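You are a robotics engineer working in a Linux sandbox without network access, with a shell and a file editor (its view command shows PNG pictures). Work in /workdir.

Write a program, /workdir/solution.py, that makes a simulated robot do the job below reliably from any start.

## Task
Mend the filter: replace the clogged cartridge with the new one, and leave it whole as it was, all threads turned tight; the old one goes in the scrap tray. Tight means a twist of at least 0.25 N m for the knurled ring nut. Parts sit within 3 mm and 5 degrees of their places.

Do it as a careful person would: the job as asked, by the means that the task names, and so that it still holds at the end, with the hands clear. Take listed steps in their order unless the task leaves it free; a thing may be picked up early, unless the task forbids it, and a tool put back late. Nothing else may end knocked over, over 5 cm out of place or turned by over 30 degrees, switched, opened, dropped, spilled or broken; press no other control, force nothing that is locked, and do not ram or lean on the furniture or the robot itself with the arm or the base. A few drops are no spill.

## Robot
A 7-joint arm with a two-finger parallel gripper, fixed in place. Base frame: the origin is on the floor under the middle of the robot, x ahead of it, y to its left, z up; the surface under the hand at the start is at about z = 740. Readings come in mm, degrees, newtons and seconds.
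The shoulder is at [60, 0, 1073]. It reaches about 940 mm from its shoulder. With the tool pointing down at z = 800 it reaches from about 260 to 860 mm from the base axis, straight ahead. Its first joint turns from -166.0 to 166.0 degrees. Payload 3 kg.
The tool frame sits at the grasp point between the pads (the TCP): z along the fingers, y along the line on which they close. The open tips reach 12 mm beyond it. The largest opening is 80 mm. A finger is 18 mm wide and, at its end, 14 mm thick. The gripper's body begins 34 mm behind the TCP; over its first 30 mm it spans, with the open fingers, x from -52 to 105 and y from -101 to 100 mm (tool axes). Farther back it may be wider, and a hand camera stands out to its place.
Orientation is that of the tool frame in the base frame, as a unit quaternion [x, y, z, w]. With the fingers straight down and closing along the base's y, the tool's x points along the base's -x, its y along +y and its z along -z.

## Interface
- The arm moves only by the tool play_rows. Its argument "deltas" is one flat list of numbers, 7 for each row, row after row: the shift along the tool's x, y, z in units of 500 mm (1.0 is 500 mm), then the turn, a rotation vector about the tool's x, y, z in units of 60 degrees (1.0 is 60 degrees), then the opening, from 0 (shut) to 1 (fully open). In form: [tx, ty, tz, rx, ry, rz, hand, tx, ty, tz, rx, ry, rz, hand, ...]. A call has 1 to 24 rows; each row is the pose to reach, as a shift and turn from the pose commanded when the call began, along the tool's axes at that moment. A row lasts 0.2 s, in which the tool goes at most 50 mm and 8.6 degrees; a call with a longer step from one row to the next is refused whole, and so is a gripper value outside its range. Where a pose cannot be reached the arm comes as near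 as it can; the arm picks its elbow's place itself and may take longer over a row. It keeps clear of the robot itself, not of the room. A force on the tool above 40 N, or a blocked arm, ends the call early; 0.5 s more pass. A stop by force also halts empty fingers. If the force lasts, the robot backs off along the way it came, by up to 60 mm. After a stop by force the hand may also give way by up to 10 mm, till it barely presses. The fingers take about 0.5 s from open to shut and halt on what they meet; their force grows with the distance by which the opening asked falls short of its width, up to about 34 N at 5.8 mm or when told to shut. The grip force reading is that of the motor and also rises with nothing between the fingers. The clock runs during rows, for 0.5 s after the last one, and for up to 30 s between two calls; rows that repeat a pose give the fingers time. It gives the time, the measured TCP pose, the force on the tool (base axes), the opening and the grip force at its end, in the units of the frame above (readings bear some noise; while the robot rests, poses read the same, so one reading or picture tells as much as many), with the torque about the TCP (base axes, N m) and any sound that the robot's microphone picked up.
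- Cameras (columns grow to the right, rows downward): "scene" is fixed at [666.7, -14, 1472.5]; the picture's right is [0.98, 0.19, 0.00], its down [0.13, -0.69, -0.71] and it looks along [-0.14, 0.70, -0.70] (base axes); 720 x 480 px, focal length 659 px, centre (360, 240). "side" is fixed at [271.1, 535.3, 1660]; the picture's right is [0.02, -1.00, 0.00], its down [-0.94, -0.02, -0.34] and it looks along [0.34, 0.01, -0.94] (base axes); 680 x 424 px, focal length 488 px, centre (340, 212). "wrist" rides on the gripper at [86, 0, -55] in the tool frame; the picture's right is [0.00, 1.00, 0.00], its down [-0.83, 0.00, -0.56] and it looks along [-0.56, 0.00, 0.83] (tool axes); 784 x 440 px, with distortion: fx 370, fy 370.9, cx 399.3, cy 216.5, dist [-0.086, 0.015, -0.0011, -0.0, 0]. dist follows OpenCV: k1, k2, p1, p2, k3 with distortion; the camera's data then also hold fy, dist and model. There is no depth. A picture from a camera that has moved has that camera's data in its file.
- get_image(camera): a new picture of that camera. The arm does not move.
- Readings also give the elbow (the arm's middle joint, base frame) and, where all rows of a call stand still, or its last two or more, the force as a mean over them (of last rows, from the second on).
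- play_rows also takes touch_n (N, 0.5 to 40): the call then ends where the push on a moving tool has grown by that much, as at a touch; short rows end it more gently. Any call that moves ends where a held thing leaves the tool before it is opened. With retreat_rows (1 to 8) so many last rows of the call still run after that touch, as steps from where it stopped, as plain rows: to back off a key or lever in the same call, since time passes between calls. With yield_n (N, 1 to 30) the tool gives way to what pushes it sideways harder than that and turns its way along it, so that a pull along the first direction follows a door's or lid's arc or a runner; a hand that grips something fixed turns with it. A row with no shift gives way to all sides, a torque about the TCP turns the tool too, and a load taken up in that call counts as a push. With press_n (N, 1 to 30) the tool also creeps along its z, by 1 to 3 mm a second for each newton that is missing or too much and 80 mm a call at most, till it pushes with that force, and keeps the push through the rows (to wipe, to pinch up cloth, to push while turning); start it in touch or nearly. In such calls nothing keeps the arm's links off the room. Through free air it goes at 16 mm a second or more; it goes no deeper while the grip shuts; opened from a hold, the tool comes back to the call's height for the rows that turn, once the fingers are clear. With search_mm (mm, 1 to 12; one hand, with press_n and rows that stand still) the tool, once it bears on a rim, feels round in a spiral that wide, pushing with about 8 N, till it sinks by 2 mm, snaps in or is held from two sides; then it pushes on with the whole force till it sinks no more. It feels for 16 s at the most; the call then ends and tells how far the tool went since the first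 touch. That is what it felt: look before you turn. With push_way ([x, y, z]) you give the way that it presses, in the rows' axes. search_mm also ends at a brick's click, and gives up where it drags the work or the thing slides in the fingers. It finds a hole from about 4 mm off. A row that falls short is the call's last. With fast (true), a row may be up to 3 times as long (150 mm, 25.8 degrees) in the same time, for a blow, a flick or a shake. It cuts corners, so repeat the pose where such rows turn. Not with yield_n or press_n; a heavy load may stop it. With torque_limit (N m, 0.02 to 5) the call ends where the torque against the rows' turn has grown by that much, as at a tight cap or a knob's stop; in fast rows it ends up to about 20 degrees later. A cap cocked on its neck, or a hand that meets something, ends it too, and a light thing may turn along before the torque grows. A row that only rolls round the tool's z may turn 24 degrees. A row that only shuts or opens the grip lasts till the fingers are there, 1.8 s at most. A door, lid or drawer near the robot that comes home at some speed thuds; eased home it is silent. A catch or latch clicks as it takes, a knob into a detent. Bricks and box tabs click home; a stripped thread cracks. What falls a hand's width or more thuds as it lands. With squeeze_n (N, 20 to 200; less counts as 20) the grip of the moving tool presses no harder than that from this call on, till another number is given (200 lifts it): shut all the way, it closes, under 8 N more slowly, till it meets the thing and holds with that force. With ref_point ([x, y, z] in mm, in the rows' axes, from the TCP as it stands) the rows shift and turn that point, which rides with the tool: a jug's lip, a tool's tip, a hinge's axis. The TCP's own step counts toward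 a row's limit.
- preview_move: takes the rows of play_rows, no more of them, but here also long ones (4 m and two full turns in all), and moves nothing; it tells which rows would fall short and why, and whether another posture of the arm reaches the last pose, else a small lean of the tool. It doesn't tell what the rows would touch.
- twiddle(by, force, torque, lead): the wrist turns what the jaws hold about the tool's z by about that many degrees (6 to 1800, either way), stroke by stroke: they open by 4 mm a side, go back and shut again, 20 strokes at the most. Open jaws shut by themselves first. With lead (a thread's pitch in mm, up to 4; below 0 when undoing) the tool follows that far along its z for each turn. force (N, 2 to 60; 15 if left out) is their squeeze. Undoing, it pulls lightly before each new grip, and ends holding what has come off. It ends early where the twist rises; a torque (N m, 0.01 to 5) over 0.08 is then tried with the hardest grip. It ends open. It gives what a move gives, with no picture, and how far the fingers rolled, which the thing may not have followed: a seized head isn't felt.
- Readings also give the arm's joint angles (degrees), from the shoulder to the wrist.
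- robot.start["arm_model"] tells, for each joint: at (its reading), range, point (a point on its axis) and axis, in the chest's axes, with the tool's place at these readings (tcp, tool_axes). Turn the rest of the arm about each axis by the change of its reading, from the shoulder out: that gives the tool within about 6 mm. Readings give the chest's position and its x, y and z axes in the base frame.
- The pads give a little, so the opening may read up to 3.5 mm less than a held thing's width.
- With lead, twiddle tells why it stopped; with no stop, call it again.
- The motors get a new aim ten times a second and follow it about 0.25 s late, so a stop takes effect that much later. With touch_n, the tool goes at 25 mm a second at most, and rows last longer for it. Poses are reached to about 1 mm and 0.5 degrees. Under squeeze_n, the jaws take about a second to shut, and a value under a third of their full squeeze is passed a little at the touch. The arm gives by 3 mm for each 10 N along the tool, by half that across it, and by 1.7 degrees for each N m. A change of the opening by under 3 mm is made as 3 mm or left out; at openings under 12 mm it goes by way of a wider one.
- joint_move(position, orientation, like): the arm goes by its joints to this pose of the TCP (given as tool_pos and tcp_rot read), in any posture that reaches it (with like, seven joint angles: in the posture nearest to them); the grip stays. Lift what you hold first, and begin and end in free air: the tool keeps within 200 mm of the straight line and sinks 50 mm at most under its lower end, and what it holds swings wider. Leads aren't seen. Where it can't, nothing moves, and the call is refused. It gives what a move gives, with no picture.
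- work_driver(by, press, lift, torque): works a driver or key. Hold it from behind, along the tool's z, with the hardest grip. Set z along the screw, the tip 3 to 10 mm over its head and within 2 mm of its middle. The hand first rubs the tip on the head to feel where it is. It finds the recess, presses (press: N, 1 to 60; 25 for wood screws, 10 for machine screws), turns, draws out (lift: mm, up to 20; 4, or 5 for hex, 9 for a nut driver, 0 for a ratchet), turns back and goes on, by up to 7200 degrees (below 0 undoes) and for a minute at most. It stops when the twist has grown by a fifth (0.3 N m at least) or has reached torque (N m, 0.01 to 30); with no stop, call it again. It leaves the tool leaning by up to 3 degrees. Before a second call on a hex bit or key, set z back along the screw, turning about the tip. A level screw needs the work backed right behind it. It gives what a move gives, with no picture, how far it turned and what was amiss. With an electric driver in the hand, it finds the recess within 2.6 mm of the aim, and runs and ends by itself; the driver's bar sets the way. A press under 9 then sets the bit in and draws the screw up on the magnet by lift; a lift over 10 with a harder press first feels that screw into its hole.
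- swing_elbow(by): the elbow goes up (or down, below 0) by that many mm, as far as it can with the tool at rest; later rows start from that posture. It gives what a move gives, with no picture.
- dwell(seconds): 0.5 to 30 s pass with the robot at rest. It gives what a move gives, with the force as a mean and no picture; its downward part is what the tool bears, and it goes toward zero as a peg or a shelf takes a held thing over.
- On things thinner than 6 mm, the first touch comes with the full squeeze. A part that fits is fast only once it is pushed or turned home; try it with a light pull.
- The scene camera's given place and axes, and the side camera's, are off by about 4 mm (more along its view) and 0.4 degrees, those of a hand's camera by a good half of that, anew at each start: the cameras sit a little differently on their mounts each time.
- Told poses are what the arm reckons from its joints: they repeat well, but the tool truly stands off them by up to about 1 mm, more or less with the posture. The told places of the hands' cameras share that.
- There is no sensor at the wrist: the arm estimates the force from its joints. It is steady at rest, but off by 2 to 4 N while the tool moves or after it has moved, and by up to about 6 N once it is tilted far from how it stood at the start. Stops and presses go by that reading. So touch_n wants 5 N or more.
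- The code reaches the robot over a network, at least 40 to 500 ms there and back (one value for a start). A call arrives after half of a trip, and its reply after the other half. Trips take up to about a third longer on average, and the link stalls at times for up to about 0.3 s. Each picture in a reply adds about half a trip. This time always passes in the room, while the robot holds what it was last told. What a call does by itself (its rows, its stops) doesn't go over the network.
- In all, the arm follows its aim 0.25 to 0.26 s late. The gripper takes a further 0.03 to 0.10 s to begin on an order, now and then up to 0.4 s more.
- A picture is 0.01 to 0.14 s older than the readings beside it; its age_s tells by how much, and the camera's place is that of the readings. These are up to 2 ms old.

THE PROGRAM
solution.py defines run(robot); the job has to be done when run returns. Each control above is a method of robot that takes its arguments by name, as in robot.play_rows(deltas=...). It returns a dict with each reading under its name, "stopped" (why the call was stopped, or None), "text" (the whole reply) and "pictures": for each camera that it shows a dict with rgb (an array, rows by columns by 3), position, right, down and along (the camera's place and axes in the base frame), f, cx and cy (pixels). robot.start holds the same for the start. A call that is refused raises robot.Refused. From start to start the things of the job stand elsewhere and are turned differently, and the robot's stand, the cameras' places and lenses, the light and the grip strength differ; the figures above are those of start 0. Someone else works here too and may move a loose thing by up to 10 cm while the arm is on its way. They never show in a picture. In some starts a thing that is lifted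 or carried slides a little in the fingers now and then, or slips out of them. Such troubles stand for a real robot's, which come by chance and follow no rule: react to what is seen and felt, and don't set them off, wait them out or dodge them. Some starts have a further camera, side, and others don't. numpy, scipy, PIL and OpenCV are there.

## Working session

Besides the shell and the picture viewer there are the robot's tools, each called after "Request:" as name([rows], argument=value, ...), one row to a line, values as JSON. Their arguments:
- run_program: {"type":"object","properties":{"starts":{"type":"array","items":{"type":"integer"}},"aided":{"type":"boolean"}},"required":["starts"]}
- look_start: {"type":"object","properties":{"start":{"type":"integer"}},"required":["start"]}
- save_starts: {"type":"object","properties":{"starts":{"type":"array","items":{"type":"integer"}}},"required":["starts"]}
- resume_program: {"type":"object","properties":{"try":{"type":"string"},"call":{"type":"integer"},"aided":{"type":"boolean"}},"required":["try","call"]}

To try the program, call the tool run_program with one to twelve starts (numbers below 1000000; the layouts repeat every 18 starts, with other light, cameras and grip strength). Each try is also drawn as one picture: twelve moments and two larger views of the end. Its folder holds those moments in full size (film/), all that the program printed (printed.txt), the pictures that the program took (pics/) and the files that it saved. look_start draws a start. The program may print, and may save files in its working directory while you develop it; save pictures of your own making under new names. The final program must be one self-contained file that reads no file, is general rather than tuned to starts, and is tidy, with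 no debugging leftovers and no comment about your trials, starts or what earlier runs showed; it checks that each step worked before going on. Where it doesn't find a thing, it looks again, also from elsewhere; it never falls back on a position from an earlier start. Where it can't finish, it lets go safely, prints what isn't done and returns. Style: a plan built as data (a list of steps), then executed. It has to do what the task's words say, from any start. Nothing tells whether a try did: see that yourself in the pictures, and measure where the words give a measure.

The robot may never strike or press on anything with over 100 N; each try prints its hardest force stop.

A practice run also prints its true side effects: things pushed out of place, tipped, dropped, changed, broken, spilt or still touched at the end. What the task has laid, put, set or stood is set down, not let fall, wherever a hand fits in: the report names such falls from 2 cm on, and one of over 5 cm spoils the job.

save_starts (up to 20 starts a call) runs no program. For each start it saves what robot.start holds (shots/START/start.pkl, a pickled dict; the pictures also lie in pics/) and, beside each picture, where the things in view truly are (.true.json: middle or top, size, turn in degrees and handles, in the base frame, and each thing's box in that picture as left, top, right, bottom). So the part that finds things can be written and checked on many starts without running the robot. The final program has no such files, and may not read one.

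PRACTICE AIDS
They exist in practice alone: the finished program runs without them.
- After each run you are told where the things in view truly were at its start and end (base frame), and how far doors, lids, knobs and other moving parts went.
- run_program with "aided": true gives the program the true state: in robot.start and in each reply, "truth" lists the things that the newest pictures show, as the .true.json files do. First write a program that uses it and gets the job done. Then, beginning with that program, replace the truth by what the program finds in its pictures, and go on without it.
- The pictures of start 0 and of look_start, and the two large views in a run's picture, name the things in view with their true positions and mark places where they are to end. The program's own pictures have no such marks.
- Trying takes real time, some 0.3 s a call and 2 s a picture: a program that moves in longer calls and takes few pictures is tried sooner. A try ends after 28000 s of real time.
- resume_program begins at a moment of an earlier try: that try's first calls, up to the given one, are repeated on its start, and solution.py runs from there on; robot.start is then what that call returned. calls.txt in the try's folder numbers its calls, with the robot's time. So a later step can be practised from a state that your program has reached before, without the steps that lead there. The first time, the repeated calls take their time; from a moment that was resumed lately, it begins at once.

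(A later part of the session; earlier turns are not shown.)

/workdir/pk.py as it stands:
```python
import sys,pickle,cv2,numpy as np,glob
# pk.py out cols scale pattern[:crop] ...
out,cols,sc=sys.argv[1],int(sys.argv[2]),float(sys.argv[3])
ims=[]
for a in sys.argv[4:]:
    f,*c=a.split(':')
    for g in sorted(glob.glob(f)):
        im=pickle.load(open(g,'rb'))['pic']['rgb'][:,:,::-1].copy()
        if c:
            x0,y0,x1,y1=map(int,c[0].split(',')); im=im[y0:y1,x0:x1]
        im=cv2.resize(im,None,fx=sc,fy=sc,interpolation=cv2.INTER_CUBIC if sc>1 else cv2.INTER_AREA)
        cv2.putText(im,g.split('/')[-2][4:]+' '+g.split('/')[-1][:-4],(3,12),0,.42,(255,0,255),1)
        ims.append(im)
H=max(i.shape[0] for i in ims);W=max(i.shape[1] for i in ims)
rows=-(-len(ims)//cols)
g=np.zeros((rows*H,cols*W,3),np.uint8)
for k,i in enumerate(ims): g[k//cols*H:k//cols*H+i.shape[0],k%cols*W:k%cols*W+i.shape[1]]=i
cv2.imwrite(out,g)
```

Request:
run_program(starts=[402,405,411,412,413,414,415,416,417,418,419,420], aided=true)

```text
start 402: the program ran to its end; ended at 1117 s after 726 calls; force stops 0; side effects: none; picture: runs/031_start402/film.png
truly, at the start (base frame, mm): new cartridge middle [564.0, -715.0, 767.0], turned 64.0 degrees; filter dome middle [523.0, -594.0, 827.0], turned -135.0 degrees; knurled ring nut middle [523.0, -594.0, 793.0], turned -135.0 degrees; clogged cartridge middle [523.0, -594.0, 817.0], turned -135.0 degrees; oilf scrap top [571.0, -369.0, 744.0], turned -94.0 degrees; scrap tray middle [571.0, -369.0, 754.0], turned -94.0 degrees
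truly, at the end (base frame, mm): new cartridge middle [523.0, -595.0, 817.0], turned 171.0 degrees; filter dome middle [523.0, -594.0, 827.0], turned -128.0 degrees; knurled ring nut middle [523.0, -594.0, 804.0], turned 56.0 degrees; clogged cartridge middle [572.0, -368.0, 771.0], turned -119.0 degrees; oilf scrap top [571.0, -369.0, 744.0], turned -94.0 degrees; scrap tray middle [571.0, -369.0, 754.0], turned -94.0 degrees
Trouble while trying to fit the new cartridge: the new cartridge is nowhere to be seen
Trouble while trying to fit the new cartridge: the new cartridge is nowhere to be seen

start 405: the program ran to its end; ended at 901 s after 511 calls; force stops 0; side effects: none; picture: runs/031_start405/film.png
truly, at the start (base frame, mm): new cartridge middle [607.0, 378.0, 767.0], turned -37.0 degrees; filter dome middle [594.0, 523.0, 827.0], turned -45.0 degrees; knurled ring nut middle [594.0, 523.0, 793.0], turned -45.0 degrees; clogged cartridge middle [594.0, 523.0, 817.0], turned -45.0 degrees; oilf scrap top [344.0, 663.0, 744.0], turned -14.0 degrees
truly, at the end (base frame, mm): new cartridge middle [595.0, 523.0, 817.0], turned -42.0 degrees; filter dome middle [594.0, 523.0, 827.0], turned -30.0 degrees; knurled ring nut middle [594.0, 523.0, 804.0], turned 166.0 degrees; clogged cartridge middle [342.0, 666.0, 759.0], turned 158.0 degrees; oilf scrap top [341.0, 665.0, 744.0], turned -15.0 degrees; scrap tray middle [341.0, 665.0, 754.0], turned -15.0 degrees; leaflet middle [671.0, 749.0, 873.0], turned -49.0 degrees

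start 411: the program ran to its end; ended at 1617 s after 1045 calls; force stops 0; side effects: none; picture: runs/031_start411/film.png
truly, at the start (base frame, mm): new cartridge middle [688.0, 402.0, 767.0], turned -92.0 degrees; filter dome middle [594.0, 523.0, 827.0], turned -45.0 degrees; knurled ring nut middle [594.0, 523.0, 793.0], turned -45.0 degrees; clogged cartridge middle [594.0, 523.0, 817.0], turned -45.0 degrees; oilf scrap top [491.0, 680.0, 744.0], turned -54.0 degrees
truly, at the end (base frame, mm): new cartridge middle [594.0, 524.0, 817.0], turned -92.0 degrees; filter dome middle [594.0, 523.0, 827.0], turned -45.0 degrees; knurled ring nut middle [594.0, 523.0, 804.0], turned 168.0 degrees; clogged cartridge middle [659.0, 547.0, 755.0], turned 54.0 degrees; oilf scrap top [491.0, 680.0, 744.0], turned -54.0 degrees; scrap tray middle [491.0, 680.0, 754.0], turned -54.0 degrees
Trouble while trying to put the clogged cartridge in the scrap tray: the fingers met something above the clogged cartridge
Trouble while trying to put the clogged cartridge in the scrap tray: the fingers met something above the clogged cartridge
Trouble while trying to put the clogged cartridge in the scrap tray: the fingers met something above the clogged cartridge
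Trouble while trying to put the clogged cartridge in the scrap tray: the fingers met something above the clogged cartridge
Trouble while trying to put the clogged cartridge in the scrap tray: the fingers met something above the clogged cartridge
Trouble while trying to put the clogged cartridge in the scrap tray: the fingers met something above the clogged cartridge
Not done put the clogged cartridge in the scrap tray the fingers met something above the clogged cartridge
Trouble while trying to make sure that the clogged cartridge is in the scrap tray: the fingers did not get hold of the clogged cartridge
Trouble while trying to make sure that the clogged cartridge is in the scrap tray: the clogged cartridge is no longer where it was
Trouble while trying to make sure that the clogged cartridge is in the scrap tray: the clogged cartridge is no longer where it was
Trouble while trying to make sure that the clogged cartridge is in the scrap tray: the fingers did not get hold of the clogged cartridge
Trouble while trying to make sure that the clogged cartridge is in the scrap tray: the fingers did not get hold of the clogged cartridge
Trouble while trying to make sure that the clogged cartridge is in the scrap tray: the clogged cartridge is no longer where it was
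Trouble while trying to make sure that the clogged cartridge is in the scrap tray: the clogged cartridge is no longer where it was
Not done make sure that the clogged cartridge is in the scrap tray the clogged cartridge is no longer where it was

start 412: the program ran to its end; ended at 1033 s after 518 calls; force stops 0; side effects: none; picture: runs/031_start412/film.png
truly, at the start (base frame, mm): new cartridge middle [678.0, 539.0, 767.0], turned -80.0 degrees; filter dome middle [665.0, 382.0, 827.0], turned -45.0 degrees; knurled ring nut middle [665.0, 382.0, 793.0], turned -45.0 degrees; clogged cartridge middle [665.0, 382.0, 817.0], turned -45.0 degrees; oilf scrap top [448.0, 552.0, 744.0], turned -66.0 degrees; scrap tray middle [448.0, 552.0, 754.0], turned -66.0 degrees
truly, at the end (base frame, mm): new cartridge middle [665.0, 382.0, 817.0], turned -64.0 degrees; filter dome middle [665.0, 382.0, 827.0], turned -46.0 degrees; knurled ring nut middle [665.0, 382.0, 804.0], turned 164.0 degrees; clogged cartridge middle [450.0, 553.0, 771.0], turned -51.0 degrees; oilf scrap top [448.0, 552.0, 744.0], turned -66.0 degrees; scrap tray middle [448.0, 552.0, 754.0], turned -66.0 degrees

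start 413: the program ran to its end; ended at 1085 s after 702 calls; force stops 0; side effects: none; picture: runs/031_start413/film.png
truly, at the start (base frame, mm): new cartridge middle [742.0, 271.0, 767.0], turned -105.0 degrees; filter dome middle [629.0, 346.0, 827.0], turned -45.0 degrees; knurled ring nut middle [629.0, 346.0, 793.0], turned -45.0 degrees; clogged cartridge middle [629.0, 346.0, 817.0], turned -45.0 degrees; oilf scrap top [410.0, 462.0, 744.0], turned -55.0 degrees; scrap tray middle [410.0, 462.0, 754.0], turned -55.0 degrees
truly, at the end (base frame, mm): new cartridge middle [630.0, 346.0, 817.0], turned -100.0 degrees; filter dome middle [629.0, 346.0, 827.0], turned 29.0 degrees; knurled ring nut middle [629.0, 346.0, 804.0], turned -121.0 degrees; clogged cartridge middle [412.0, 464.0, 759.0], turned -53.0 degrees; oilf scrap top [410.0, 462.0, 744.0], turned -55.0 degrees; scrap tray middle [410.0, 462.0, 754.0], turned -55.0 degrees
Trouble while trying to put the clogged cartridge in the scrap tray: the hand cannot get at the clogged cartridge
Trouble while trying to put the clogged cartridge in the scrap tray: the hand cannot get at the clogged cartridge
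Trouble while trying to put the clogged cartridge in the scrap tray: the hand cannot get at the clogged cartridge
Trouble while trying to put the clogged cartridge in the scrap tray: the hand cannot get at the clogged cartridge
Trouble while trying to put the clogged cartridge in the scrap tray: the hand cannot get at the clogged cartridge
Trouble while trying to put the clogged cartridge in the scrap tray: the hand cannot get at the clogged cartridge
Not done put the clogged cartridge in the scrap tray the hand cannot get at the clogged cartridge
Trouble while trying to make sure that the clogged cartridge is in the scrap tray: the hand cannot get at the clogged cartridge
Trouble while trying to make sure that the clogged cartridge is in the scrap tray: the hand cannot get at the clogged cartridge
Trouble while trying to make sure that the clogged cartridge is in the scrap tray: the hand cannot get at the clogged cartridge
Trouble while trying to make sure that the clogged cartridge is in the scrap tray: the hand cannot get at the clogged cartridge
Trouble while trying to make sure that the clogged cartridge is in the scrap tray: the hand cannot get at the clogged cartridge
Trouble while trying to make sure that the clogged cartridge is in the scrap tray: the hand cannot get at the clogged cartridge

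start 414: the program ran to its end; ended at 806 s after 496 calls; force stops 0; side effects: none; picture: runs/031_start414/film.png
truly, at the start (base frame, mm): new cartridge middle [760.0, 477.0, 767.0], turned 65.0 degrees; filter dome middle [594.0, 523.0, 827.0], turned -45.0 degrees; knurled ring nut middle [594.0, 523.0, 793.0], turned -45.0 degrees; clogged cartridge middle [594.0, 523.0, 817.0], turned -45.0 degrees; oilf scrap top [424.0, 633.0, 744.0], turned -73.0 degrees
truly, at the end (base frame, mm): new cartridge middle [594.0, 524.0, 817.0], turned 63.0 degrees; filter dome middle [594.0, 524.0, 827.0], turned -55.0 degrees; knurled ring nut middle [594.0, 523.0, 804.0], turned 129.0 degrees; clogged cartridge middle [417.0, 633.0, 759.0], turned -165.0 degrees; oilf scrap top [424.0, 633.0, 744.0], turned -73.0 degrees; scrap tray middle [424.0, 633.0, 754.0], turned -73.0 degrees

start 415: the program ran to its end; ended at 826 s after 483 calls; force stops 0; side effects: none; picture: runs/031_start415/film.png
truly, at the start (base frame, mm): new cartridge middle [539.0, -56.0, 767.0], turned 127.0 degrees; filter dome middle [640.0, -50.0, 827.0], turned -90.0 degrees; knurled ring nut middle [640.0, -50.0, 793.0], turned -90.0 degrees; clogged cartridge middle [640.0, -50.0, 817.0], turned -90.0 degrees; oilf scrap top [671.0, 145.0, 744.0], turned -66.0 degrees; scrap tray middle [671.0, 145.0, 754.0], turned -66.0 degrees
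truly, at the end (base frame, mm): new cartridge middle [357.0, -27.0, 755.0], turned -93.0 degrees; filter dome middle [558.0, -130.0, 777.0], turned -7.0 degrees; knurled ring nut middle [558.0, -129.0, 749.0], turned 151.0 degrees; clogged cartridge middle [676.0, 145.0, 771.0], turned -67.0 degrees; oilf scrap top [671.0, 145.0, 744.0], turned -66.0 degrees; scrap tray middle [671.0, 145.0, 754.0], turned -66.0 degrees
Trouble while trying to fit the new cartridge: the arm has no way to a pose
Trouble while trying to fit the new cartridge: the arm has no way to a pose
Trouble while trying to fit the new cartridge: the arm has no way to a pose
Trouble while trying to fit the new cartridge: the arm has no way to a pose
Trouble while trying to fit the new cartridge: the arm has no way to a pose
Trouble while trying to fit the new cartridge: the arm has no way to a pose
Not done fit the new cartridge the arm has no way to a pose

start 416: the program ran to its end; ended at 816 s after 495 calls; force stops 0; side effects: none; picture: runs/031_start416/film.png
truly, at the start (base frame, mm): new cartridge middle [775.0, -321.0, 767.0], turned 144.0 degrees; filter dome middle [640.0, -150.0, 827.0], turned -90.0 degrees; knurled ring nut middle [640.0, -150.0, 793.0], turned -90.0 degrees; clogged cartridge middle [640.0, -150.0, 817.0], turned -90.0 degrees; oilf scrap top [579.0, 111.0, 744.0], turned -63.0 degrees; scrap tray middle [579.0, 111.0, 754.0], turned -63.0 degrees
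truly, at the end (base frame, mm): new cartridge middle [640.0, -150.0, 817.0], turned 149.0 degrees; filter dome middle [640.0, -150.0, 827.0], turned -93.0 degrees; knurled ring nut middle [640.0, -150.0, 804.0], turned 117.0 degrees; clogged cartridge middle [582.0, 113.0, 771.0], turned -91.0 degrees; oilf scrap top [579.0, 111.0, 744.0], turned -63.0 degrees; scrap tray middle [579.0, 111.0, 754.0], turned -63.0 degrees

start 417: the program ran to its end; ended at 1454 s after 1033 calls; force stops 0; side effects: none; picture: runs/031_start417/film.png
truly, at the start (base frame, mm): new cartridge middle [682.0, 276.0, 767.0], turned 169.0 degrees; filter dome middle [594.0, 382.0, 827.0], turned -45.0 degrees; knurled ring nut middle [594.0, 382.0, 793.0], turned -45.0 degrees; clogged cartridge middle [594.0, 382.0, 817.0], turned -45.0 degrees; oilf scrap top [426.0, 487.0, 744.0], turned -40.0 degrees
truly, at the end (base frame, mm): new cartridge middle [594.0, 382.0, 817.0], turned -104.0 degrees; filter dome middle [472.0, 351.0, 763.0], turned 126.0 degrees; knurled ring nut middle [516.0, 322.0, 749.0], turned 96.0 degrees; clogged cartridge middle [429.0, 493.0, 771.0], turned -78.0 degrees; oilf scrap top [425.0, 488.0, 744.0], turned -40.0 degrees; scrap tray middle [425.0, 488.0, 754.0], turned -40.0 degrees
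Trouble while trying to put the dome and its nut back: the dome is nowhere to be seen
Trouble while trying to put the dome and its nut back: the dome is nowhere to be seen
Trouble while trying to put the dome and its nut back: the dome is nowhere to be seen
Trouble while trying to put the dome and its nut back: the dome is nowhere to be seen
Trouble while trying to put the dome and its nut back: the dome is nowhere to be seen
Trouble while trying to put the dome and its nut back: the dome is nowhere to be seen
Not done put the dome and its nut back the dome is nowhere to be seen

start 418: the program ran to its end; ended at 761 s after 484 calls; force stops 0; side effects: none; picture: runs/031_start418/film.png
truly, at the start (base frame, mm): new cartridge middle [654.0, -174.0, 767.0], turned -79.0 degrees; filter dome middle [640.0, -50.0, 827.0], turned -90.0 degrees; knurled ring nut middle [640.0, -50.0, 793.0], turned -90.0 degrees; clogged cartridge middle [640.0, -50.0, 817.0], turned -90.0 degrees; oilf scrap top [655.0, 142.0, 744.0], turned -74.0 degrees; scrap tray middle [655.0, 142.0, 754.0], turned -74.0 degrees
truly, at the end (base frame, mm): new cartridge middle [641.0, -50.0, 817.0], turned -79.0 degrees; filter dome middle [640.0, -50.0, 827.0], turned -88.0 degrees; knurled ring nut middle [640.0, -50.0, 804.0], turned 93.0 degrees; clogged cartridge middle [653.0, 144.0, 771.0], turned -85.0 degrees; oilf scrap top [655.0, 142.0, 744.0], turned -74.0 degrees; scrap tray middle [655.0, 142.0, 754.0], turned -74.0 degrees; leaflet middle [876.0, -147.0, 873.0], turned -98.0 degrees

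start 419: the program ran to its end; ended at 853 s after 536 calls; force stops 0; side effects: none; picture: runs/031_start419/film.png
truly, at the start (base frame, mm): new cartridge middle [522.0, 338.0, 767.0], turned -121.0 degrees; filter dome middle [594.0, 453.0, 827.0], turned -45.0 degrees; knurled ring nut middle [594.0, 453.0, 793.0], turned -45.0 degrees; clogged cartridge middle [594.0, 453.0, 817.0], turned -45.0 degrees; oilf scrap top [442.0, 611.0, 744.0], turned -11.0 degrees; scrap tray middle [442.0, 611.0, 754.0], turned -11.0 degrees
truly, at the end (base frame, mm): new cartridge middle [594.0, 452.0, 817.0], turned 33.0 degrees; filter dome middle [594.0, 453.0, 827.0], turned -30.0 degrees; knurled ring nut middle [594.0, 453.0, 804.0], turned -179.0 degrees; clogged cartridge middle [443.0, 615.0, 759.0], turned 73.0 degrees; oilf scrap top [441.0, 612.0, 744.0], turned -12.0 degrees; scrap tray middle [441.0, 612.0, 754.0], turned -12.0 degrees

start 420: the program ran to its end; ended at 856 s after 552 calls; force stops 0; side effects: none; picture: runs/031_start420/film.png
truly, at the start (base frame, mm): new cartridge middle [564.0, -715.0, 767.0], turned 64.0 degrees; filter dome middle [523.0, -594.0, 827.0], turned -135.0 degrees; knurled ring nut middle [523.0, -594.0, 793.0], turned -135.0 degrees; clogged cartridge middle [523.0, -594.0, 817.0], turned -135.0 degrees; oilf scrap top [571.0, -369.0, 744.0], turned -94.0 degrees; scrap tray middle [571.0, -369.0, 754.0], turned -94.0 degrees
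truly, at the end (base frame, mm): new cartridge middle [523.0, -594.0, 817.0], turned -71.0 degrees; filter dome middle [523.0, -594.0, 827.0], turned -131.0 degrees; knurled ring nut middle [523.0, -594.0, 804.0], turned 53.0 degrees; clogged cartridge middle [573.0, -369.0, 759.0], turned 129.0 degrees; oilf scrap top [571.0, -369.0, 744.0], turned -94.0 degrees; scrap tray middle [571.0, -369.0, 754.0], turned -94.0 degrees
```

```bash
cd /workdir && show(){ awk "/$2/{f=1} f" runs/031_start$1/log.txt | grep -E "^# (step|trouble|DROP|take|aside|put|hole|finder ($4|leaning)|still|lowered|SEARCHED|top|no way|picture.*wrist)" | head -$3 | cut -c1-170; }; echo == 415; show 415 "DROP new" 22 new; echo == 402; show 402 "DROP new" 60 new;  awk '/DROP new/{f=1} f' runs/031_start402/log.txt | grep -oE "N\[[^]]*\]/-?[0-9]+/[0-9]+" | uniq | head -5
```

```text
== 415
# DROP new row 8 of 13 [592. -50. 875. 174.   0.]
# trouble injected slip
# step fit the new cartridge
# picture 50 look wrist
# picture 51 look wrist
# finder new 2 | 0.16 [638.2 -47.7 817.4] 0 | 0.13 [643.6 -52.2 817.4] 0 | 0.16 [674.2 -49.9 760.9] 91
# finder leaning 0.21 [672.7 -49.9 769.2] [-0.22  0.81  0.54]
# picture 52 look wrist
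# finder new 3 | 0.12 [641.8 -50.5 817.4] 0 | 0.56 [353.6 -25.8 767.4] 0 | 0.70 [358.1 -29.8 754.9] 0
# picture 55 look wrist
# picture 56 look wrist
# finder new 2 | 0.03 [636.7 -44.4 817.4] 0 | 0.67 [378.9 -27.9 767.4] 0 | 1.54 [358.9 -26.9 754.9] -3
# finder leaning 1.61 [356.3 -26.9 755.6] [ 0.99 -0.03 -0.12]
# no way [289. -23. 865. 177.   0.]
# trouble the arm has no way to a pose
# step fit the new cartridge
# picture 59 look wrist
# picture 60 look wrist
# finder new 2 | 0.01 [643.2 -44.4 817.4] 0 | 0.70 [374.7 -27.3 767.4] 0 | 1.54 [358.2 -26.8 754.9] -3
# finder leaning 1.58 [357.8 -26.8 755.3] [-1.    0.03  0.07]
# no way [288. -23. 865. 177.   0.]
# trouble the arm has no way to a pose
== 402
# DROP new row 7 of 15 [ 290. -607.  815.  171.   17.]
# trouble injected slip
# step fit the new cartridge
# picture 65 look wrist
# picture 66 look wrist
# finder new 2 | 0.03 [ 526.3 -597.7  817.5] 0 | -0.01 [ 475.1 -603.5  773.5] 0 | 0.33 [ 248.6 -575.8  755. ] 160
# finder leaning 0.31 [ 248.6 -587.8  754.6] [0.96 0.   0.28]
# picture 67 look wrist
# picture 68 look wrist
# finder new 2 | 0.01 [ 522.9 -594.   817.5] 0 | 0.25 [ 259.5 -588.6  767.5] 0 | 0.51 [ 246.5 -575.6  755. ] 162
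# finder leaning 0.63 [ 245.4 -575.6  754.2] [-0.59 -0.59  0.56]
# picture 69 look wrist
# picture 70 look wrist
# finder new 2 | 0.01 [ 523.9 -596.   817.5] 0 | 0.21 [ 263.6 -587.6  767.5] 0 | 0.48 [ 246.6 -576.1  755. ] 165
# finder leaning 0.75 [ 249.3 -576.1  755. ] [-0.6  -0.58  0.54]
# picture 71 look wrist
# finder new 3 | 0.15 [ 521.9 -595.5  817.5] 0 | 0.42 [ 239.5 -569.5  767.5] 0 | 0.57 [ 247.5 -573.5  755. ] -16
# picture 74 look wrist
# picture 75 look wrist
# finder new 2 | 0.01 [ 520.8 -594.   817.5] 0 | 0.33 [ 261.9 -588.1  767.5] 0 | 0.51 [ 243.9 -576.   755. ] 155
# finder leaning 0.55 [ 245.8 -576.   753.5] [-0.92  0.39  0.1 ]
# picture 76 look wrist
# picture 77 look wrist
# finder new 2 | 0.01 [ 521.8 -594.   817.5] 0 | 0.24 [ 253.5 -591.4  767.5] 0 | 0.49 [ 242.7 -581.2  755. ] -19
# finder leaning 0.53 [ 245.7 -581.2  779. ] [0.34 0.02 0.94]
# picture 78 look wrist
# picture 79 look wrist
# finder new 2 | 0.01 [ 526.6 -593.   817.5] 0 | 0.26 [ 253.8 -591.9  767.5] 0 | 0.40 [ 248.3 -583.9  755. ] 10
# finder leaning 0.55 [ 248.7 -583.9  767.8] [ 0.1  -0.33  0.94]
# picture 80 look wrist
# finder new 3 | -0.03 [ 517.9 -594.5  817.5] 0 | -0.02 [ 550.7 -557.9  800.5] 0 | 0.08 [ 264.7 -548.6  755. ] 61
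# picture 83 look wrist
# finder new 3 | 0.24 [ 528.4 -597.4  817.5] 0 | 0.26 [ 549.6 -557.9  800.5] 0 | 0.10 [ 547.1 -563.9  788. ] 135
# picture 86 look wrist
# finder new 3 | 0.17 [ 528.8 -594.   817.5] 0 | 0.17 [ 528.6 -593.9  817.5] 0 | 0.04 [ 534.1 -561.   788. ] -10
# trouble the new cartridge is nowhere to be seen
# step fit the new cartridge
# picture 89 look wrist
# picture 90 look wrist
# finder new 2 | 0.01 [ 524.7 -594.   817.5] 0 | 0.28 [ 265.3 -588.4  767.5] 0 | 0.52 [ 244.3 -582.4  755. ] -10
# finder leaning 0.57 [ 245.8 -580.9  756.9] [ 0.42 -0.55  0.72]
# picture 91 look wrist
# picture 92 look wrist
# finder new 2 | 0.01 [ 523.1 -593.   817.5] 0 | 0.35 [ 254.1 -592.7  767.5] 0 | 0.52 [ 245.1 -575.2  755. ] 160
# finder leaning 0.54 [ 245.1 -575.2  755.8] [-0.84  0.47  0.28]
# picture 93 look wrist
# picture 94 look wrist
# finder new 2 | 0.00 [ 523.2 -594.   817.5] 0 | 0.21 [ 254.7 -591.   767.5] 0 | 0.25 [ 247.2 -581.   755. ] 149
# finder leaning 0.34 [ 251.7 -581.   767.8] [ 0.18 -0.29  0.94]
# picture 95 look wrist
# finder new 3 | 0.16 [ 521.6 -590.9  817.5] 0 | 0.42 [ 253.  -570.5  767.5] 0 | 0.60 [ 247.5 -574.   755. ] 168
# picture 98 look wrist
# picture 99 look wrist
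# finder new 2 | 0.01 [ 525.6 -592.   817.5] 0 | 0.29 [ 260.6 -586.9  767.5] 0 | 0.46 [ 243.9 -581.3  755. ] -14
# finder leaning 0.47 [ 243.9 -581.3  753.9] [ 0.96 -0.28 -0.02]
# picture 100 look wrist
# picture 101 look wrist
# finder new 2 | 0.01 [ 522.3 -593.   817.5] 0 | 0.25 [ 259.4 -589.6  767.5] 0 | 0.37 [ 246.6 -579.6  755. ] 149
# finder leaning 0.38 [ 246.6 -585.6  749. ] [-1.    0.    0.02]
# picture 102 look wrist
N[246, -575, 755]/70/90
N[246, -575, 769]/70/90
N[246, -575, 791]/70/90
N[271, -624, 799]/172/0
N[271, -625, 768]/172/0
```

```bash
cd /workdir && show(){ awk "/$2/{f=1} f" runs/031_start$1/log.txt | grep -E "^# (step|trouble|DROP|take|aside|put|hole|finder ($4|leaning)|still|lowered|SEARCHED|top|no way|picture.*wrist)" | head -$3 | cut -c1-170; awk "/$2/{f=1} f" runs/031_start$1/log.txt | grep -oE "O\[[^]]*\]/-?[0-9]+/[0-9]+" | uniq | head -12 | tr '\n' ' '; echo; }; echo == 411; show 411 "DROP old" 36 old; echo == 413; show 413 "DROP old" 20 old
```

```text
== 411
# DROP old row 10 of 16 [526. 631. 845. 193. -31.]
# trouble injected slip
# step put the clogged cartridge in the scrap tray
# picture 28 look wrist
# picture 29 look wrist
# finder old 2 | 0.38 [591.4 526.8 817.6] 0 | 0.30 [639.2 529.1 773.6] 0 | 0.71 [661.9 549.6 755.1] -43
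# finder leaning 0.72 [662.6 550.  754. ] [ 0.73 -0.68  0.02]
# picture 30 look wrist
# picture 31 look wrist
# finder old 2 | 0.16 [591.8 527.8 817.6] 0 | 0.44 [671.8 531.4 767.6] 0 | 1.06 [660.8 546.4 755.1] -36
# finder leaning 1.06 [660.8 547.1 755.1] [ 0.67 -0.72  0.19]
# picture 34 look wrist
# take old [660.8 546.4 762.1 234.  -31. ] -4.0 55.0
# picture 37 look wrist
# still 0.45
# finder old 1 | 0.00 [594.  522.6 817.6] 0 | 0.40 [593.7 558.2 773.6] 0 | 0.45 [661.3 546.4 755.1] -36
# trouble the fingers met something above the clogged cartridge
# step put the clogged cartridge in the scrap tray
# picture 38 look wrist
# picture 39 look wrist
# finder old 2 | 0.15 [591.5 525.7 817.6] 0 | 0.42 [671.7 532.6 767.6] 0 | 1.05 [661.3 546.4 755.1] 145
# finder leaning 1.05 [663.9 546.4 753.6] [ 0.79 -0.62  0.  ]
# picture 42 look wrist
# take old [661.3 546.4 762.1 235.  -31. ] -4.0 55.0
# trouble the fingers met something above the clogged cartridge
# step put the clogged cartridge in the scrap tray
# picture 45 look wrist
# picture 46 look wrist
# finder old 2 | 0.11 [591.6 527.1 817.6] 0 | 0.50 [647.3 543.3 767.6] 0 | 1.05 [661.8 546.4 755.1] 143
# finder leaning 1.07 [663.7 546.4 753.2] [ 0.74 -0.67  0.05]
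# picture 49 look wrist
# take old [661.8 546.4 762.1 233.  -31. ] -4.0 55.0
# trouble the fingers met something above the clogged cartridge
# step put the clogged cartridge in the scrap tray
# picture 52 look wrist
# picture 53 look wrist
O[659, 547, 755]/54/90 
== 413
# DROP old row 12 of 18 [466. 435. 846. 216.  -0.]
# trouble injected slip
# step put the clogged cartridge in the scrap tray
# picture 28 look wrist
# picture 29 look wrist
# finder old 2 | 0.00 [632.8 348.1 818. ] 0 | 0.54 [602.7 581.4 768. ] 0 | 0.74 [598.2 582.6 755.5] 24
# finder leaning 0.90 [603.4 580.4 760. ] [ 0.69  0.62 -0.37]
# picture 30 look wrist
# picture 31 look wrist
# finder old 2 | -0.00 [623.3 341.1 818. ] 0 | 0.98 [579.3 584.8 768. ] 0 | 1.50 [591.3 587.8 755.5] 5
# finder leaning 1.50 [591.3 587.8 755.1] [-1.   -0.09  0.02]
# picture 34 look wrist
# trouble the hand cannot get at the clogged cartridge
# step put the clogged cartridge in the scrap tray
# picture 37 look wrist
# picture 38 look wrist
# finder old 2 | 0.00 [623.3 341.4 818. ] 0 | 1.06 [576.3 585.3 768. ] 0 | 1.49 [591.8 587.8 755.5] 4
# finder leaning 1.49 [591.8 587.8 755.5] [1.   0.07 0.  ]
# picture 41 look wrist
# trouble the hand cannot get at the clogged cartridge
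O[590, 588, 755]/-85/90 O[592, 587, 755]/-62/90 O[592, 587, 769]/-62/90 O[592, 587, 817]/-62/90 O[411, 465, 810]/-54/90 O[412, 463, 759]/-53/90 O[412, 464, 759]/-53/90 
```

```bash
cd /workdir && python3 pk.py v/a.png 2 1 'runs/031_start402/p067*' 'runs/031_start402/p068*' 'runs/031_start411/p031*' 'runs/031_start411/p037*' 'runs/031_start413/p030*' 'runs/031_start413/p031*'; grep -E "^# (leaflet|felt)" runs/031_start41[13]/log.txt | head -30 | cut -c1-100
```

```text
runs/031_start411/log.txt:# leaflet 2.22 [835.2 526.9 740. ]
runs/031_start411/log.txt:# felt [594.   522.59 740.1 ]
runs/031_start411/log.txt:# leaflet 1.13 [839.7 528.6 740.1]
runs/031_start411/log.txt:# leaflet 0.92 [837.  529.5 740.1]
runs/031_start411/log.txt:# leaflet 0.82 [838.3 529.1 740.1]
runs/031_start411/log.txt:# leaflet 0.96 [839.  529.6 740.1]
runs/031_start411/log.txt:# leaflet 1.09 [839.8 528.6 740.1]
runs/031_start411/log.txt:# leaflet 1.09 [840.1 528.1 740.1]
runs/031_start411/log.txt:# leaflet 1.09 [839.6 528.1 740.1]
runs/031_start411/log.txt:# leaflet 1.08 [841.4 528.3 740.1]
runs/031_start411/log.txt:# leaflet 1.03 [838.  527.9 740.1]
runs/031_start411/log.txt:# leaflet 0.92 [836.6 529.5 740.1]
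runs/031_start411/log.txt:# leaflet 1.05 [839.  527.5 740.1]
runs/031_start411/log.txt:# leaflet 0.8 [838.5 529.  740.1]
runs/031_start411/log.txt:# leaflet 0.72 [839.  529.7 740.1]
runs/031_start411/log.txt:# leaflet 0.72 [839.3 529.5 740.1]
runs/031_start411/log.txt:# leaflet 0.95 [838.7 528.  740.1]
runs/031_start411/log.txt:# leaflet 0.95 [837.3 527.5 740.1]
runs/031_start411/log.txt:# leaflet 0.95 [837.4 527.4 740.1]
runs/031_start411/log.txt:# leaflet 0.94 [838.3 527.5 740.1]
runs/031_start411/log.txt:# leaflet 0.94 [838.5 527.7 740.1]
runs/031_start411/log.txt:# leaflet 0.94 [837.7 527.7 740.1]
runs/031_start411/log.txt:# leaflet 0.94 [838.8 527.7 740.1]
runs/031_start413/log.txt:# leaflet 2.77 [756.7 508.9 740. ]
runs/031_start413/log.txt:# felt [629.28 346.37 740.5 ]
runs/031_start413/log.txt:# leaflet 1.36 [756.1 509.6 740.5]
runs/031_start413/log.txt:# leaflet 1.33 [756.  509.4 740.5]
runs/031_start413/log.txt:# leaflet 1.2 [755.3 509.2 740.5]
runs/031_start413/log.txt:# leaflet 1.35 [754.5 509.4 740.5]
runs/031_start413/log.txt:# leaflet 1.17 [754.1 509.8 740.5]
```

View /workdir/v/a.png

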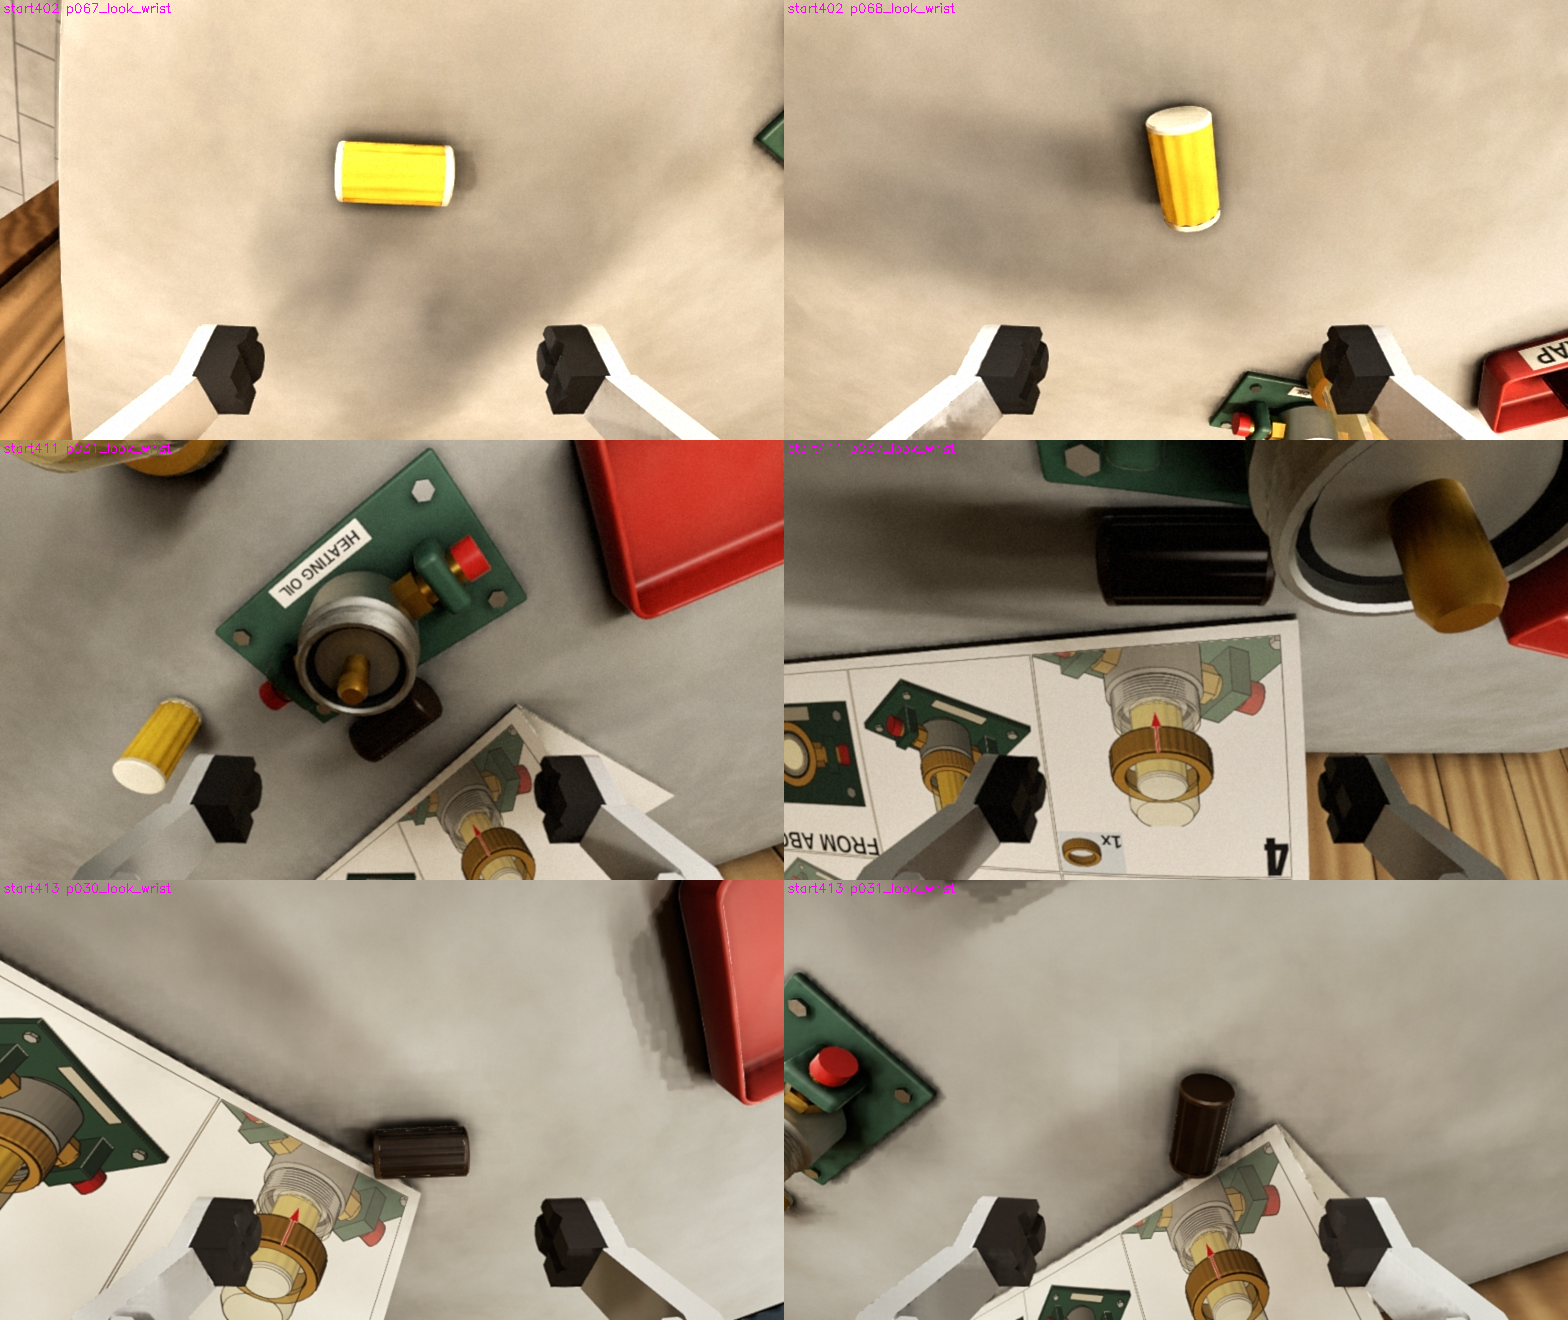

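```bash
cd /workdir; ls; wc -l src/*; cat src/10_head.py src/40_view.py
```

```text
__pycache__
base.py
build.sh
data.py
dev.py
dev_solution.py
e1.py
e2.py
ed.py
final.sh
final_solution.py
k1.py
kin.py
lg.sh
lib.py
log.txt
mkdrop.sh
mkres.py
mont.py
old
pics
pk.py
runs
shots
slides.py
solution.py
src
start0
summ.py
t_202.py
t_coarse.py
t_col.py
t_filter.py
t_fine.py
t_fine2.py
t_grip.py
t_part.py
t_ref.py
t_show.py
t_shows.py
tw.sh
unused.py
v
vis.py
  100 src/10_head.py
  169 src/20_arm.py
  187 src/30_room.py
  152 src/40_view.py
  183 src/50_find.py
  434 src/60_hand.py
  371 src/70_job.py
   39 src/dev_drop.py
   21 src/dev_log.py
 1656 total
"""Replaces the clogged cartridge of a heating oil filter.

The dome stands too high for the fingers to reach the ring nut from above, so the hand takes the
nut at a slant and swings round the dome, stroke by stroke. The loose nut then rides on the dome's
flange, and both are lifted off and put back together. The cameras tell where things are to within
a few millimetres; the close fits come from touching the filter and from gripping crosswise.

Lengths are in mm, angles in degrees. A hand pose is (x, y, z, yaw, tilt): the fingers always close
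along a level line; yaw is the heading of the hand's camera side, and a tilt above zero leans the
fingers towards that side.
"""
from collections import deque
from contextlib import contextmanager, suppress
from dataclasses import dataclass, field
from itertools import islice, product

import cv2
import numpy as np
from scipy.spatial.transform import Rotation

UP = np.array([0.0, 0.0, 1.0])
ROUGH_BENCH = 740.0
FINGER_TIP = 12.0

# Sizes of the things; heights on the filter count from the bench.
PLATE, PIPES = (150.0, 90.0, 6.0), (146.0, 32.0, 33.0)
SEAT, NECK_TOP, SPIGOT_TOP = 50.0, 58.0, 72.0
NUT_RADIUS, NUT_HEIGHT, NUT_HANG = 30.0, 18.0, 6.0
NUT_TIGHT, PITCH = 53.0, 2.0
DOME_RADIUS, DOME_HEIGHT = 21.0, 74.0
CARTRIDGE_RADIUS, CARTRIDGE_HEIGHT = 15.0, 55.0
TRAY, TRAY_FLOOR = (130.0, 100.0, 28.0), 4.0
LEAFLET_WIDTH, LEAFLET_LENGTH, LEAFLET_LEAN = 420.0, 310.0, 35.0

NAMES = {"old": "the clogged cartridge", "new": "the new cartridge", "dome": "the dome"}


class Trouble(Exception):
    """A step did not work; the plan may try it again."""


def heading(degrees):
    angle = np.radians(degrees)
    return np.array([np.cos(angle), np.sin(angle), 0.0])


def bearing(vector):
    return float(np.degrees(np.arctan2(vector[1], vector[0])))


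def apart(first, second):
    """The level distance between two points."""
    return float(np.hypot(first[0] - second[0], first[1] - second[1]))


def level_axes(yaw):
    return np.column_stack([heading(yaw), heading(yaw + 90.0), UP])


def hand_axes(pose):
    side, lean = heading(pose[3]), np.radians(pose[4])
    x = side * np.cos(lean) + UP * np.sin(lean)
    z = side * np.sin(lean) - UP * np.cos(lean)
    return np.column_stack([x, heading(pose[3] - 90.0), z])


def hand_pose(point, yaw, tilt=0.0):
    return np.array([point[0], point[1], point[2], yaw, tilt], float)


def raised(pose, by):
    return pose + np.array([0.0, 0.0, by, 0.0, 0.0])


def turned(pose, by):
    return pose + np.array([0.0, 0.0, 0.0, by, 0.0])


def between(start, goal, step, turn):
    """Poses on the straight way to goal, at most step and turn from each other."""
    change = goal - start
    count = int(np.ceil(max(np.linalg.norm(change[:3]) / step, np.hypot(*change[3:]) / turn, 0.01)))
    return [start + change * (k + 1) / count for k in range(count)]


def ring(centre, axis, radius, count=16):
    x, y, z = axis
    first = np.array([y, -x, 0.0] if abs(z) < 0.9 else [0.0, z, -y])
    first /= np.linalg.norm(first)
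    second = np.array([[0.0, -z, y], [z, 0.0, -x], [-y, x, 0.0]]) @ first
    angles = np.arange(count)[:, None] * (2.0 * np.pi / count)
    return centre + radius * (np.cos(angles) * first + np.sin(angles) * second)


def grid(xs, ys, zs):
    return np.array(list(product(xs, ys, zs)), float)


def block(length, width, height):
    return grid((-length / 2.0, length / 2.0), (-width / 2.0, width / 2.0), (0.0, height))


# ---------------------------------------------------------------- pictures

def above(values, level, softness):
    return np.clip((values - level) / (2.0 * softness) + 0.5, 0.0, 1.0)


def sample(image, pixels):
    pixels = np.asarray(pixels, np.float32)
    return cv2.remap(image, pixels[..., 0], pixels[..., 1], cv2.INTER_LINEAR, borderMode=cv2.BORDER_REPLICATE)


def outline(pixels):
    """The convex outline of pixels, clockwise in the picture."""
    return cv2.convexHull(pixels.astype(np.float32))[:, 0]


def colour_shares(rgb):
    """How much each pixel looks like each of the materials, judged against the picture's greys."""
    lowest, highest = rgb.min(axis=2), rgb.max(axis=2)
    greys = rgb[(lowest > 50.0) & (highest < np.minimum(245.0, 1.5 * lowest))]
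    grey = np.median(greys, axis=0) if len(greys) > 500 else np.full(3, 160.0, np.float32)
    red, green, blue = cv2.split(cv2.GaussianBlur(rgb / grey, (0, 0), 0.7) + 0.02)
    light = np.maximum(np.maximum(red, green), blue)
    yellowness, hue = 1.0 - blue / green, green / red
    warm = above(1.0 / hue, 0.97, 0.03) * above(hue, 0.45, 0.05)
    warm *= above(yellowness / np.maximum(1.0 - hue, 0.02), 0.9, 0.15)
    gold = warm * above(yellowness, 0.54, 0.08) * above(light, 0.27, 0.06)
    amber = warm * above(yellowness, 0.18, 0.04) * above(light, 0.45, 0.08)
    dark = 1.0 - above(light, 0.25 + 0.13 * above(hue, 0.38, 0.06), 0.05)
    return {
        "light": light,
        "green": above(1.0 - 1.0 / hue, 0.13, 0.05) * above(yellowness, 0.0, 0.04) * above(light, 0.12, 0.05),
        "red": above(1.0 / hue, 2.3, 0.3) * (1.0 - above(yellowness, 0.55, 0.08)) * above(light, 0.2, 0.06),
        "gold": gold,
        "amber": np.maximum(gold, amber),
        "dark": dark * above(1.0 / hue, 1.05, 0.08),
    }


class View:
    """One picture with its camera, less what the given solids hide in it."""

    def __init__(self, picture, hiding=()):
        self.axes = np.column_stack([picture["right"], picture["down"], picture["along"]])
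        self.place = self.told_place = np.array(picture["position"], float)
        self.focal = np.array([picture["f"], picture.get("fy", picture["f"])])
        self.centre = np.array([picture["cx"], picture["cy"]])
        self.distortion = np.array(picture.get("dist", np.zeros(5)), float)
        self.share = colour_shares(picture["rgb"].astype(np.float32))
        self.seen = 1.0 - self.covered(hiding)

    def shift_camera(self, offset):
        self.place = self.told_place + self.axes @ offset

    def depth(self, points):
        return (points - self.place) @ self.axes[:, 2]

    def project(self, points):
        local = (points - self.place) @ self.axes
        x, y = np.clip(local[:, :2] / np.maximum(local[:, 2:], 1.0), -4.0, 4.0).T
        k1, k2, p1, p2, k3 = self.distortion
        square = np.minimum(x * x + y * y, 2.5)
        gain = 1.0 + square * (k1 + square * (k2 + square * k3))
        bent = np.column_stack([x * gain + 2.0 * p1 * x * y + p2 * (square + 2.0 * x * x),
                                y * gain + 2.0 * p2 * x * y + p1 * (square + 2.0 * y * y)])
        return bent * self.focal + self.centre

    def on_level(self, pixel, z):
        """Where the ray through a pixel meets the height z."""
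        flat = cv2.undistortPoints(((pixel - self.centre) / self.focal).reshape(1, 1, 2), np.eye(3), self.distortion)
        ray = self.axes @ np.append(flat, 1.0)
        return self.place + ray * (z - self.place[2]) / min(ray[2], -1e-3)

    def covered(self, solids, grow=3):
        """The mask of the pixels that convex solids cover."""
        mask = np.zeros(self.share["light"].shape, np.float32)
        for solid in solids:
            solid = solid[self.depth(solid) > 20.0]
            if len(solid) > 2:
                cv2.fillConvexPoly(mask, np.round(outline(self.project(solid))).astype(np.int32), 1.0)
        return cv2.dilate(mask, np.ones((2 * grow + 1, 2 * grow + 1), np.uint8))


class Tally:
    """Sums how much of one colour a picture shows inside convex outlines."""

    def __init__(self, view, colour, ignoring=()):
        self.view = view
        seen = view.seen * (1.0 - view.covered(ignoring))
        self.share = view.share[colour] * seen
        self.sums = np.pad(np.cumsum(np.dstack([self.share, seen]), axis=1), ((1, 1), (1, 0), (0, 0)))

    def patches(self, z, least=40):
        """Where the largest patches of the colour are if they lie at the height z."""
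        mask = cv2.morphologyEx((self.share > 0.5).astype(np.uint8), cv2.MORPH_OPEN, np.ones((3, 3)))
        mask = cv2.morphologyEx(mask, cv2.MORPH_CLOSE, np.ones((7, 7)))
        _, _, stats, centres = cv2.connectedComponentsWithStats(mask)
        areas = stats[:, cv2.CC_STAT_AREA]
        return [self.view.on_level(centres[k], z) for k in np.argsort(-areas)[:20] if k > 0 and areas[k] >= least]

    def inside(self, corners):
        """The amount of the colour and the area in sight, by integrating round the outline."""
        steps = np.concatenate([corners[1:], corners[:1]]) - corners
        count = 2 + 160 // len(corners)
        points = corners[:, None] + steps[:, None] * ((np.arange(count) + 0.5) / count)[:, None]
        return steps[:, 1] @ sample(self.sums, points + [0.5, 1.0]).sum(axis=1) / count

    def match(self, solid, face=None):
        """Near 1 where the colour fills the solid's outline, bar one face, and ends there; 0 if unseen."""
        if self.view.depth(solid).min() < 30.0:
            return 0.0
        corners = outline(self.view.project(solid))
        area = cv2.contourArea(corners)
        if area < max(30.0, 0.005 * cv2.arcLength(corners, True) ** 2):
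            return 0.0
        colour, seen = self.inside(corners)
        spill = self.inside(1.3 * corners - 0.3 * corners.mean(axis=0))[0] - colour
        if face is not None:
            corners = outline(self.view.project(face))
            on_face, face_seen = self.inside(corners)
            colour, seen, spill = colour - on_face, seen - face_seen, spill + on_face
            area = max(area - cv2.contourArea(corners), 0.3 * area)
        return float(colour - 0.12 * seen - spill) / area


def climb(score, start, steps, rounds=5):
    """Pattern search with steps that halve from round to round. Gives the best score and values."""
    best = np.array(start, float)
    value, moves = score(best), np.diag(np.asarray(steps, float))
    for _ in range(rounds):
        for _ in range(10):
            before = value
            for move in np.vstack([moves, -moves]):
                trial = score(best + move)
                if trial > value:
                    best, value = best + move, trial
            if value == before:
                break
        moves /= 2.0
    return value, best


def best_fit(build, score, seeds, steps, count=3):
    """Climbs from the most promising seeds. Gives the best score and the thing that build made for it."""
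    def rate(values):
        return score(build(*values))

    fits = [climb(rate, seed, steps) for seed in sorted(seeds, key=rate, reverse=True)[:count]]
    value, values = max(fits, key=lambda fit: fit[0], default=(0.0, None))
    return value, None if values is None else build(*values)
```

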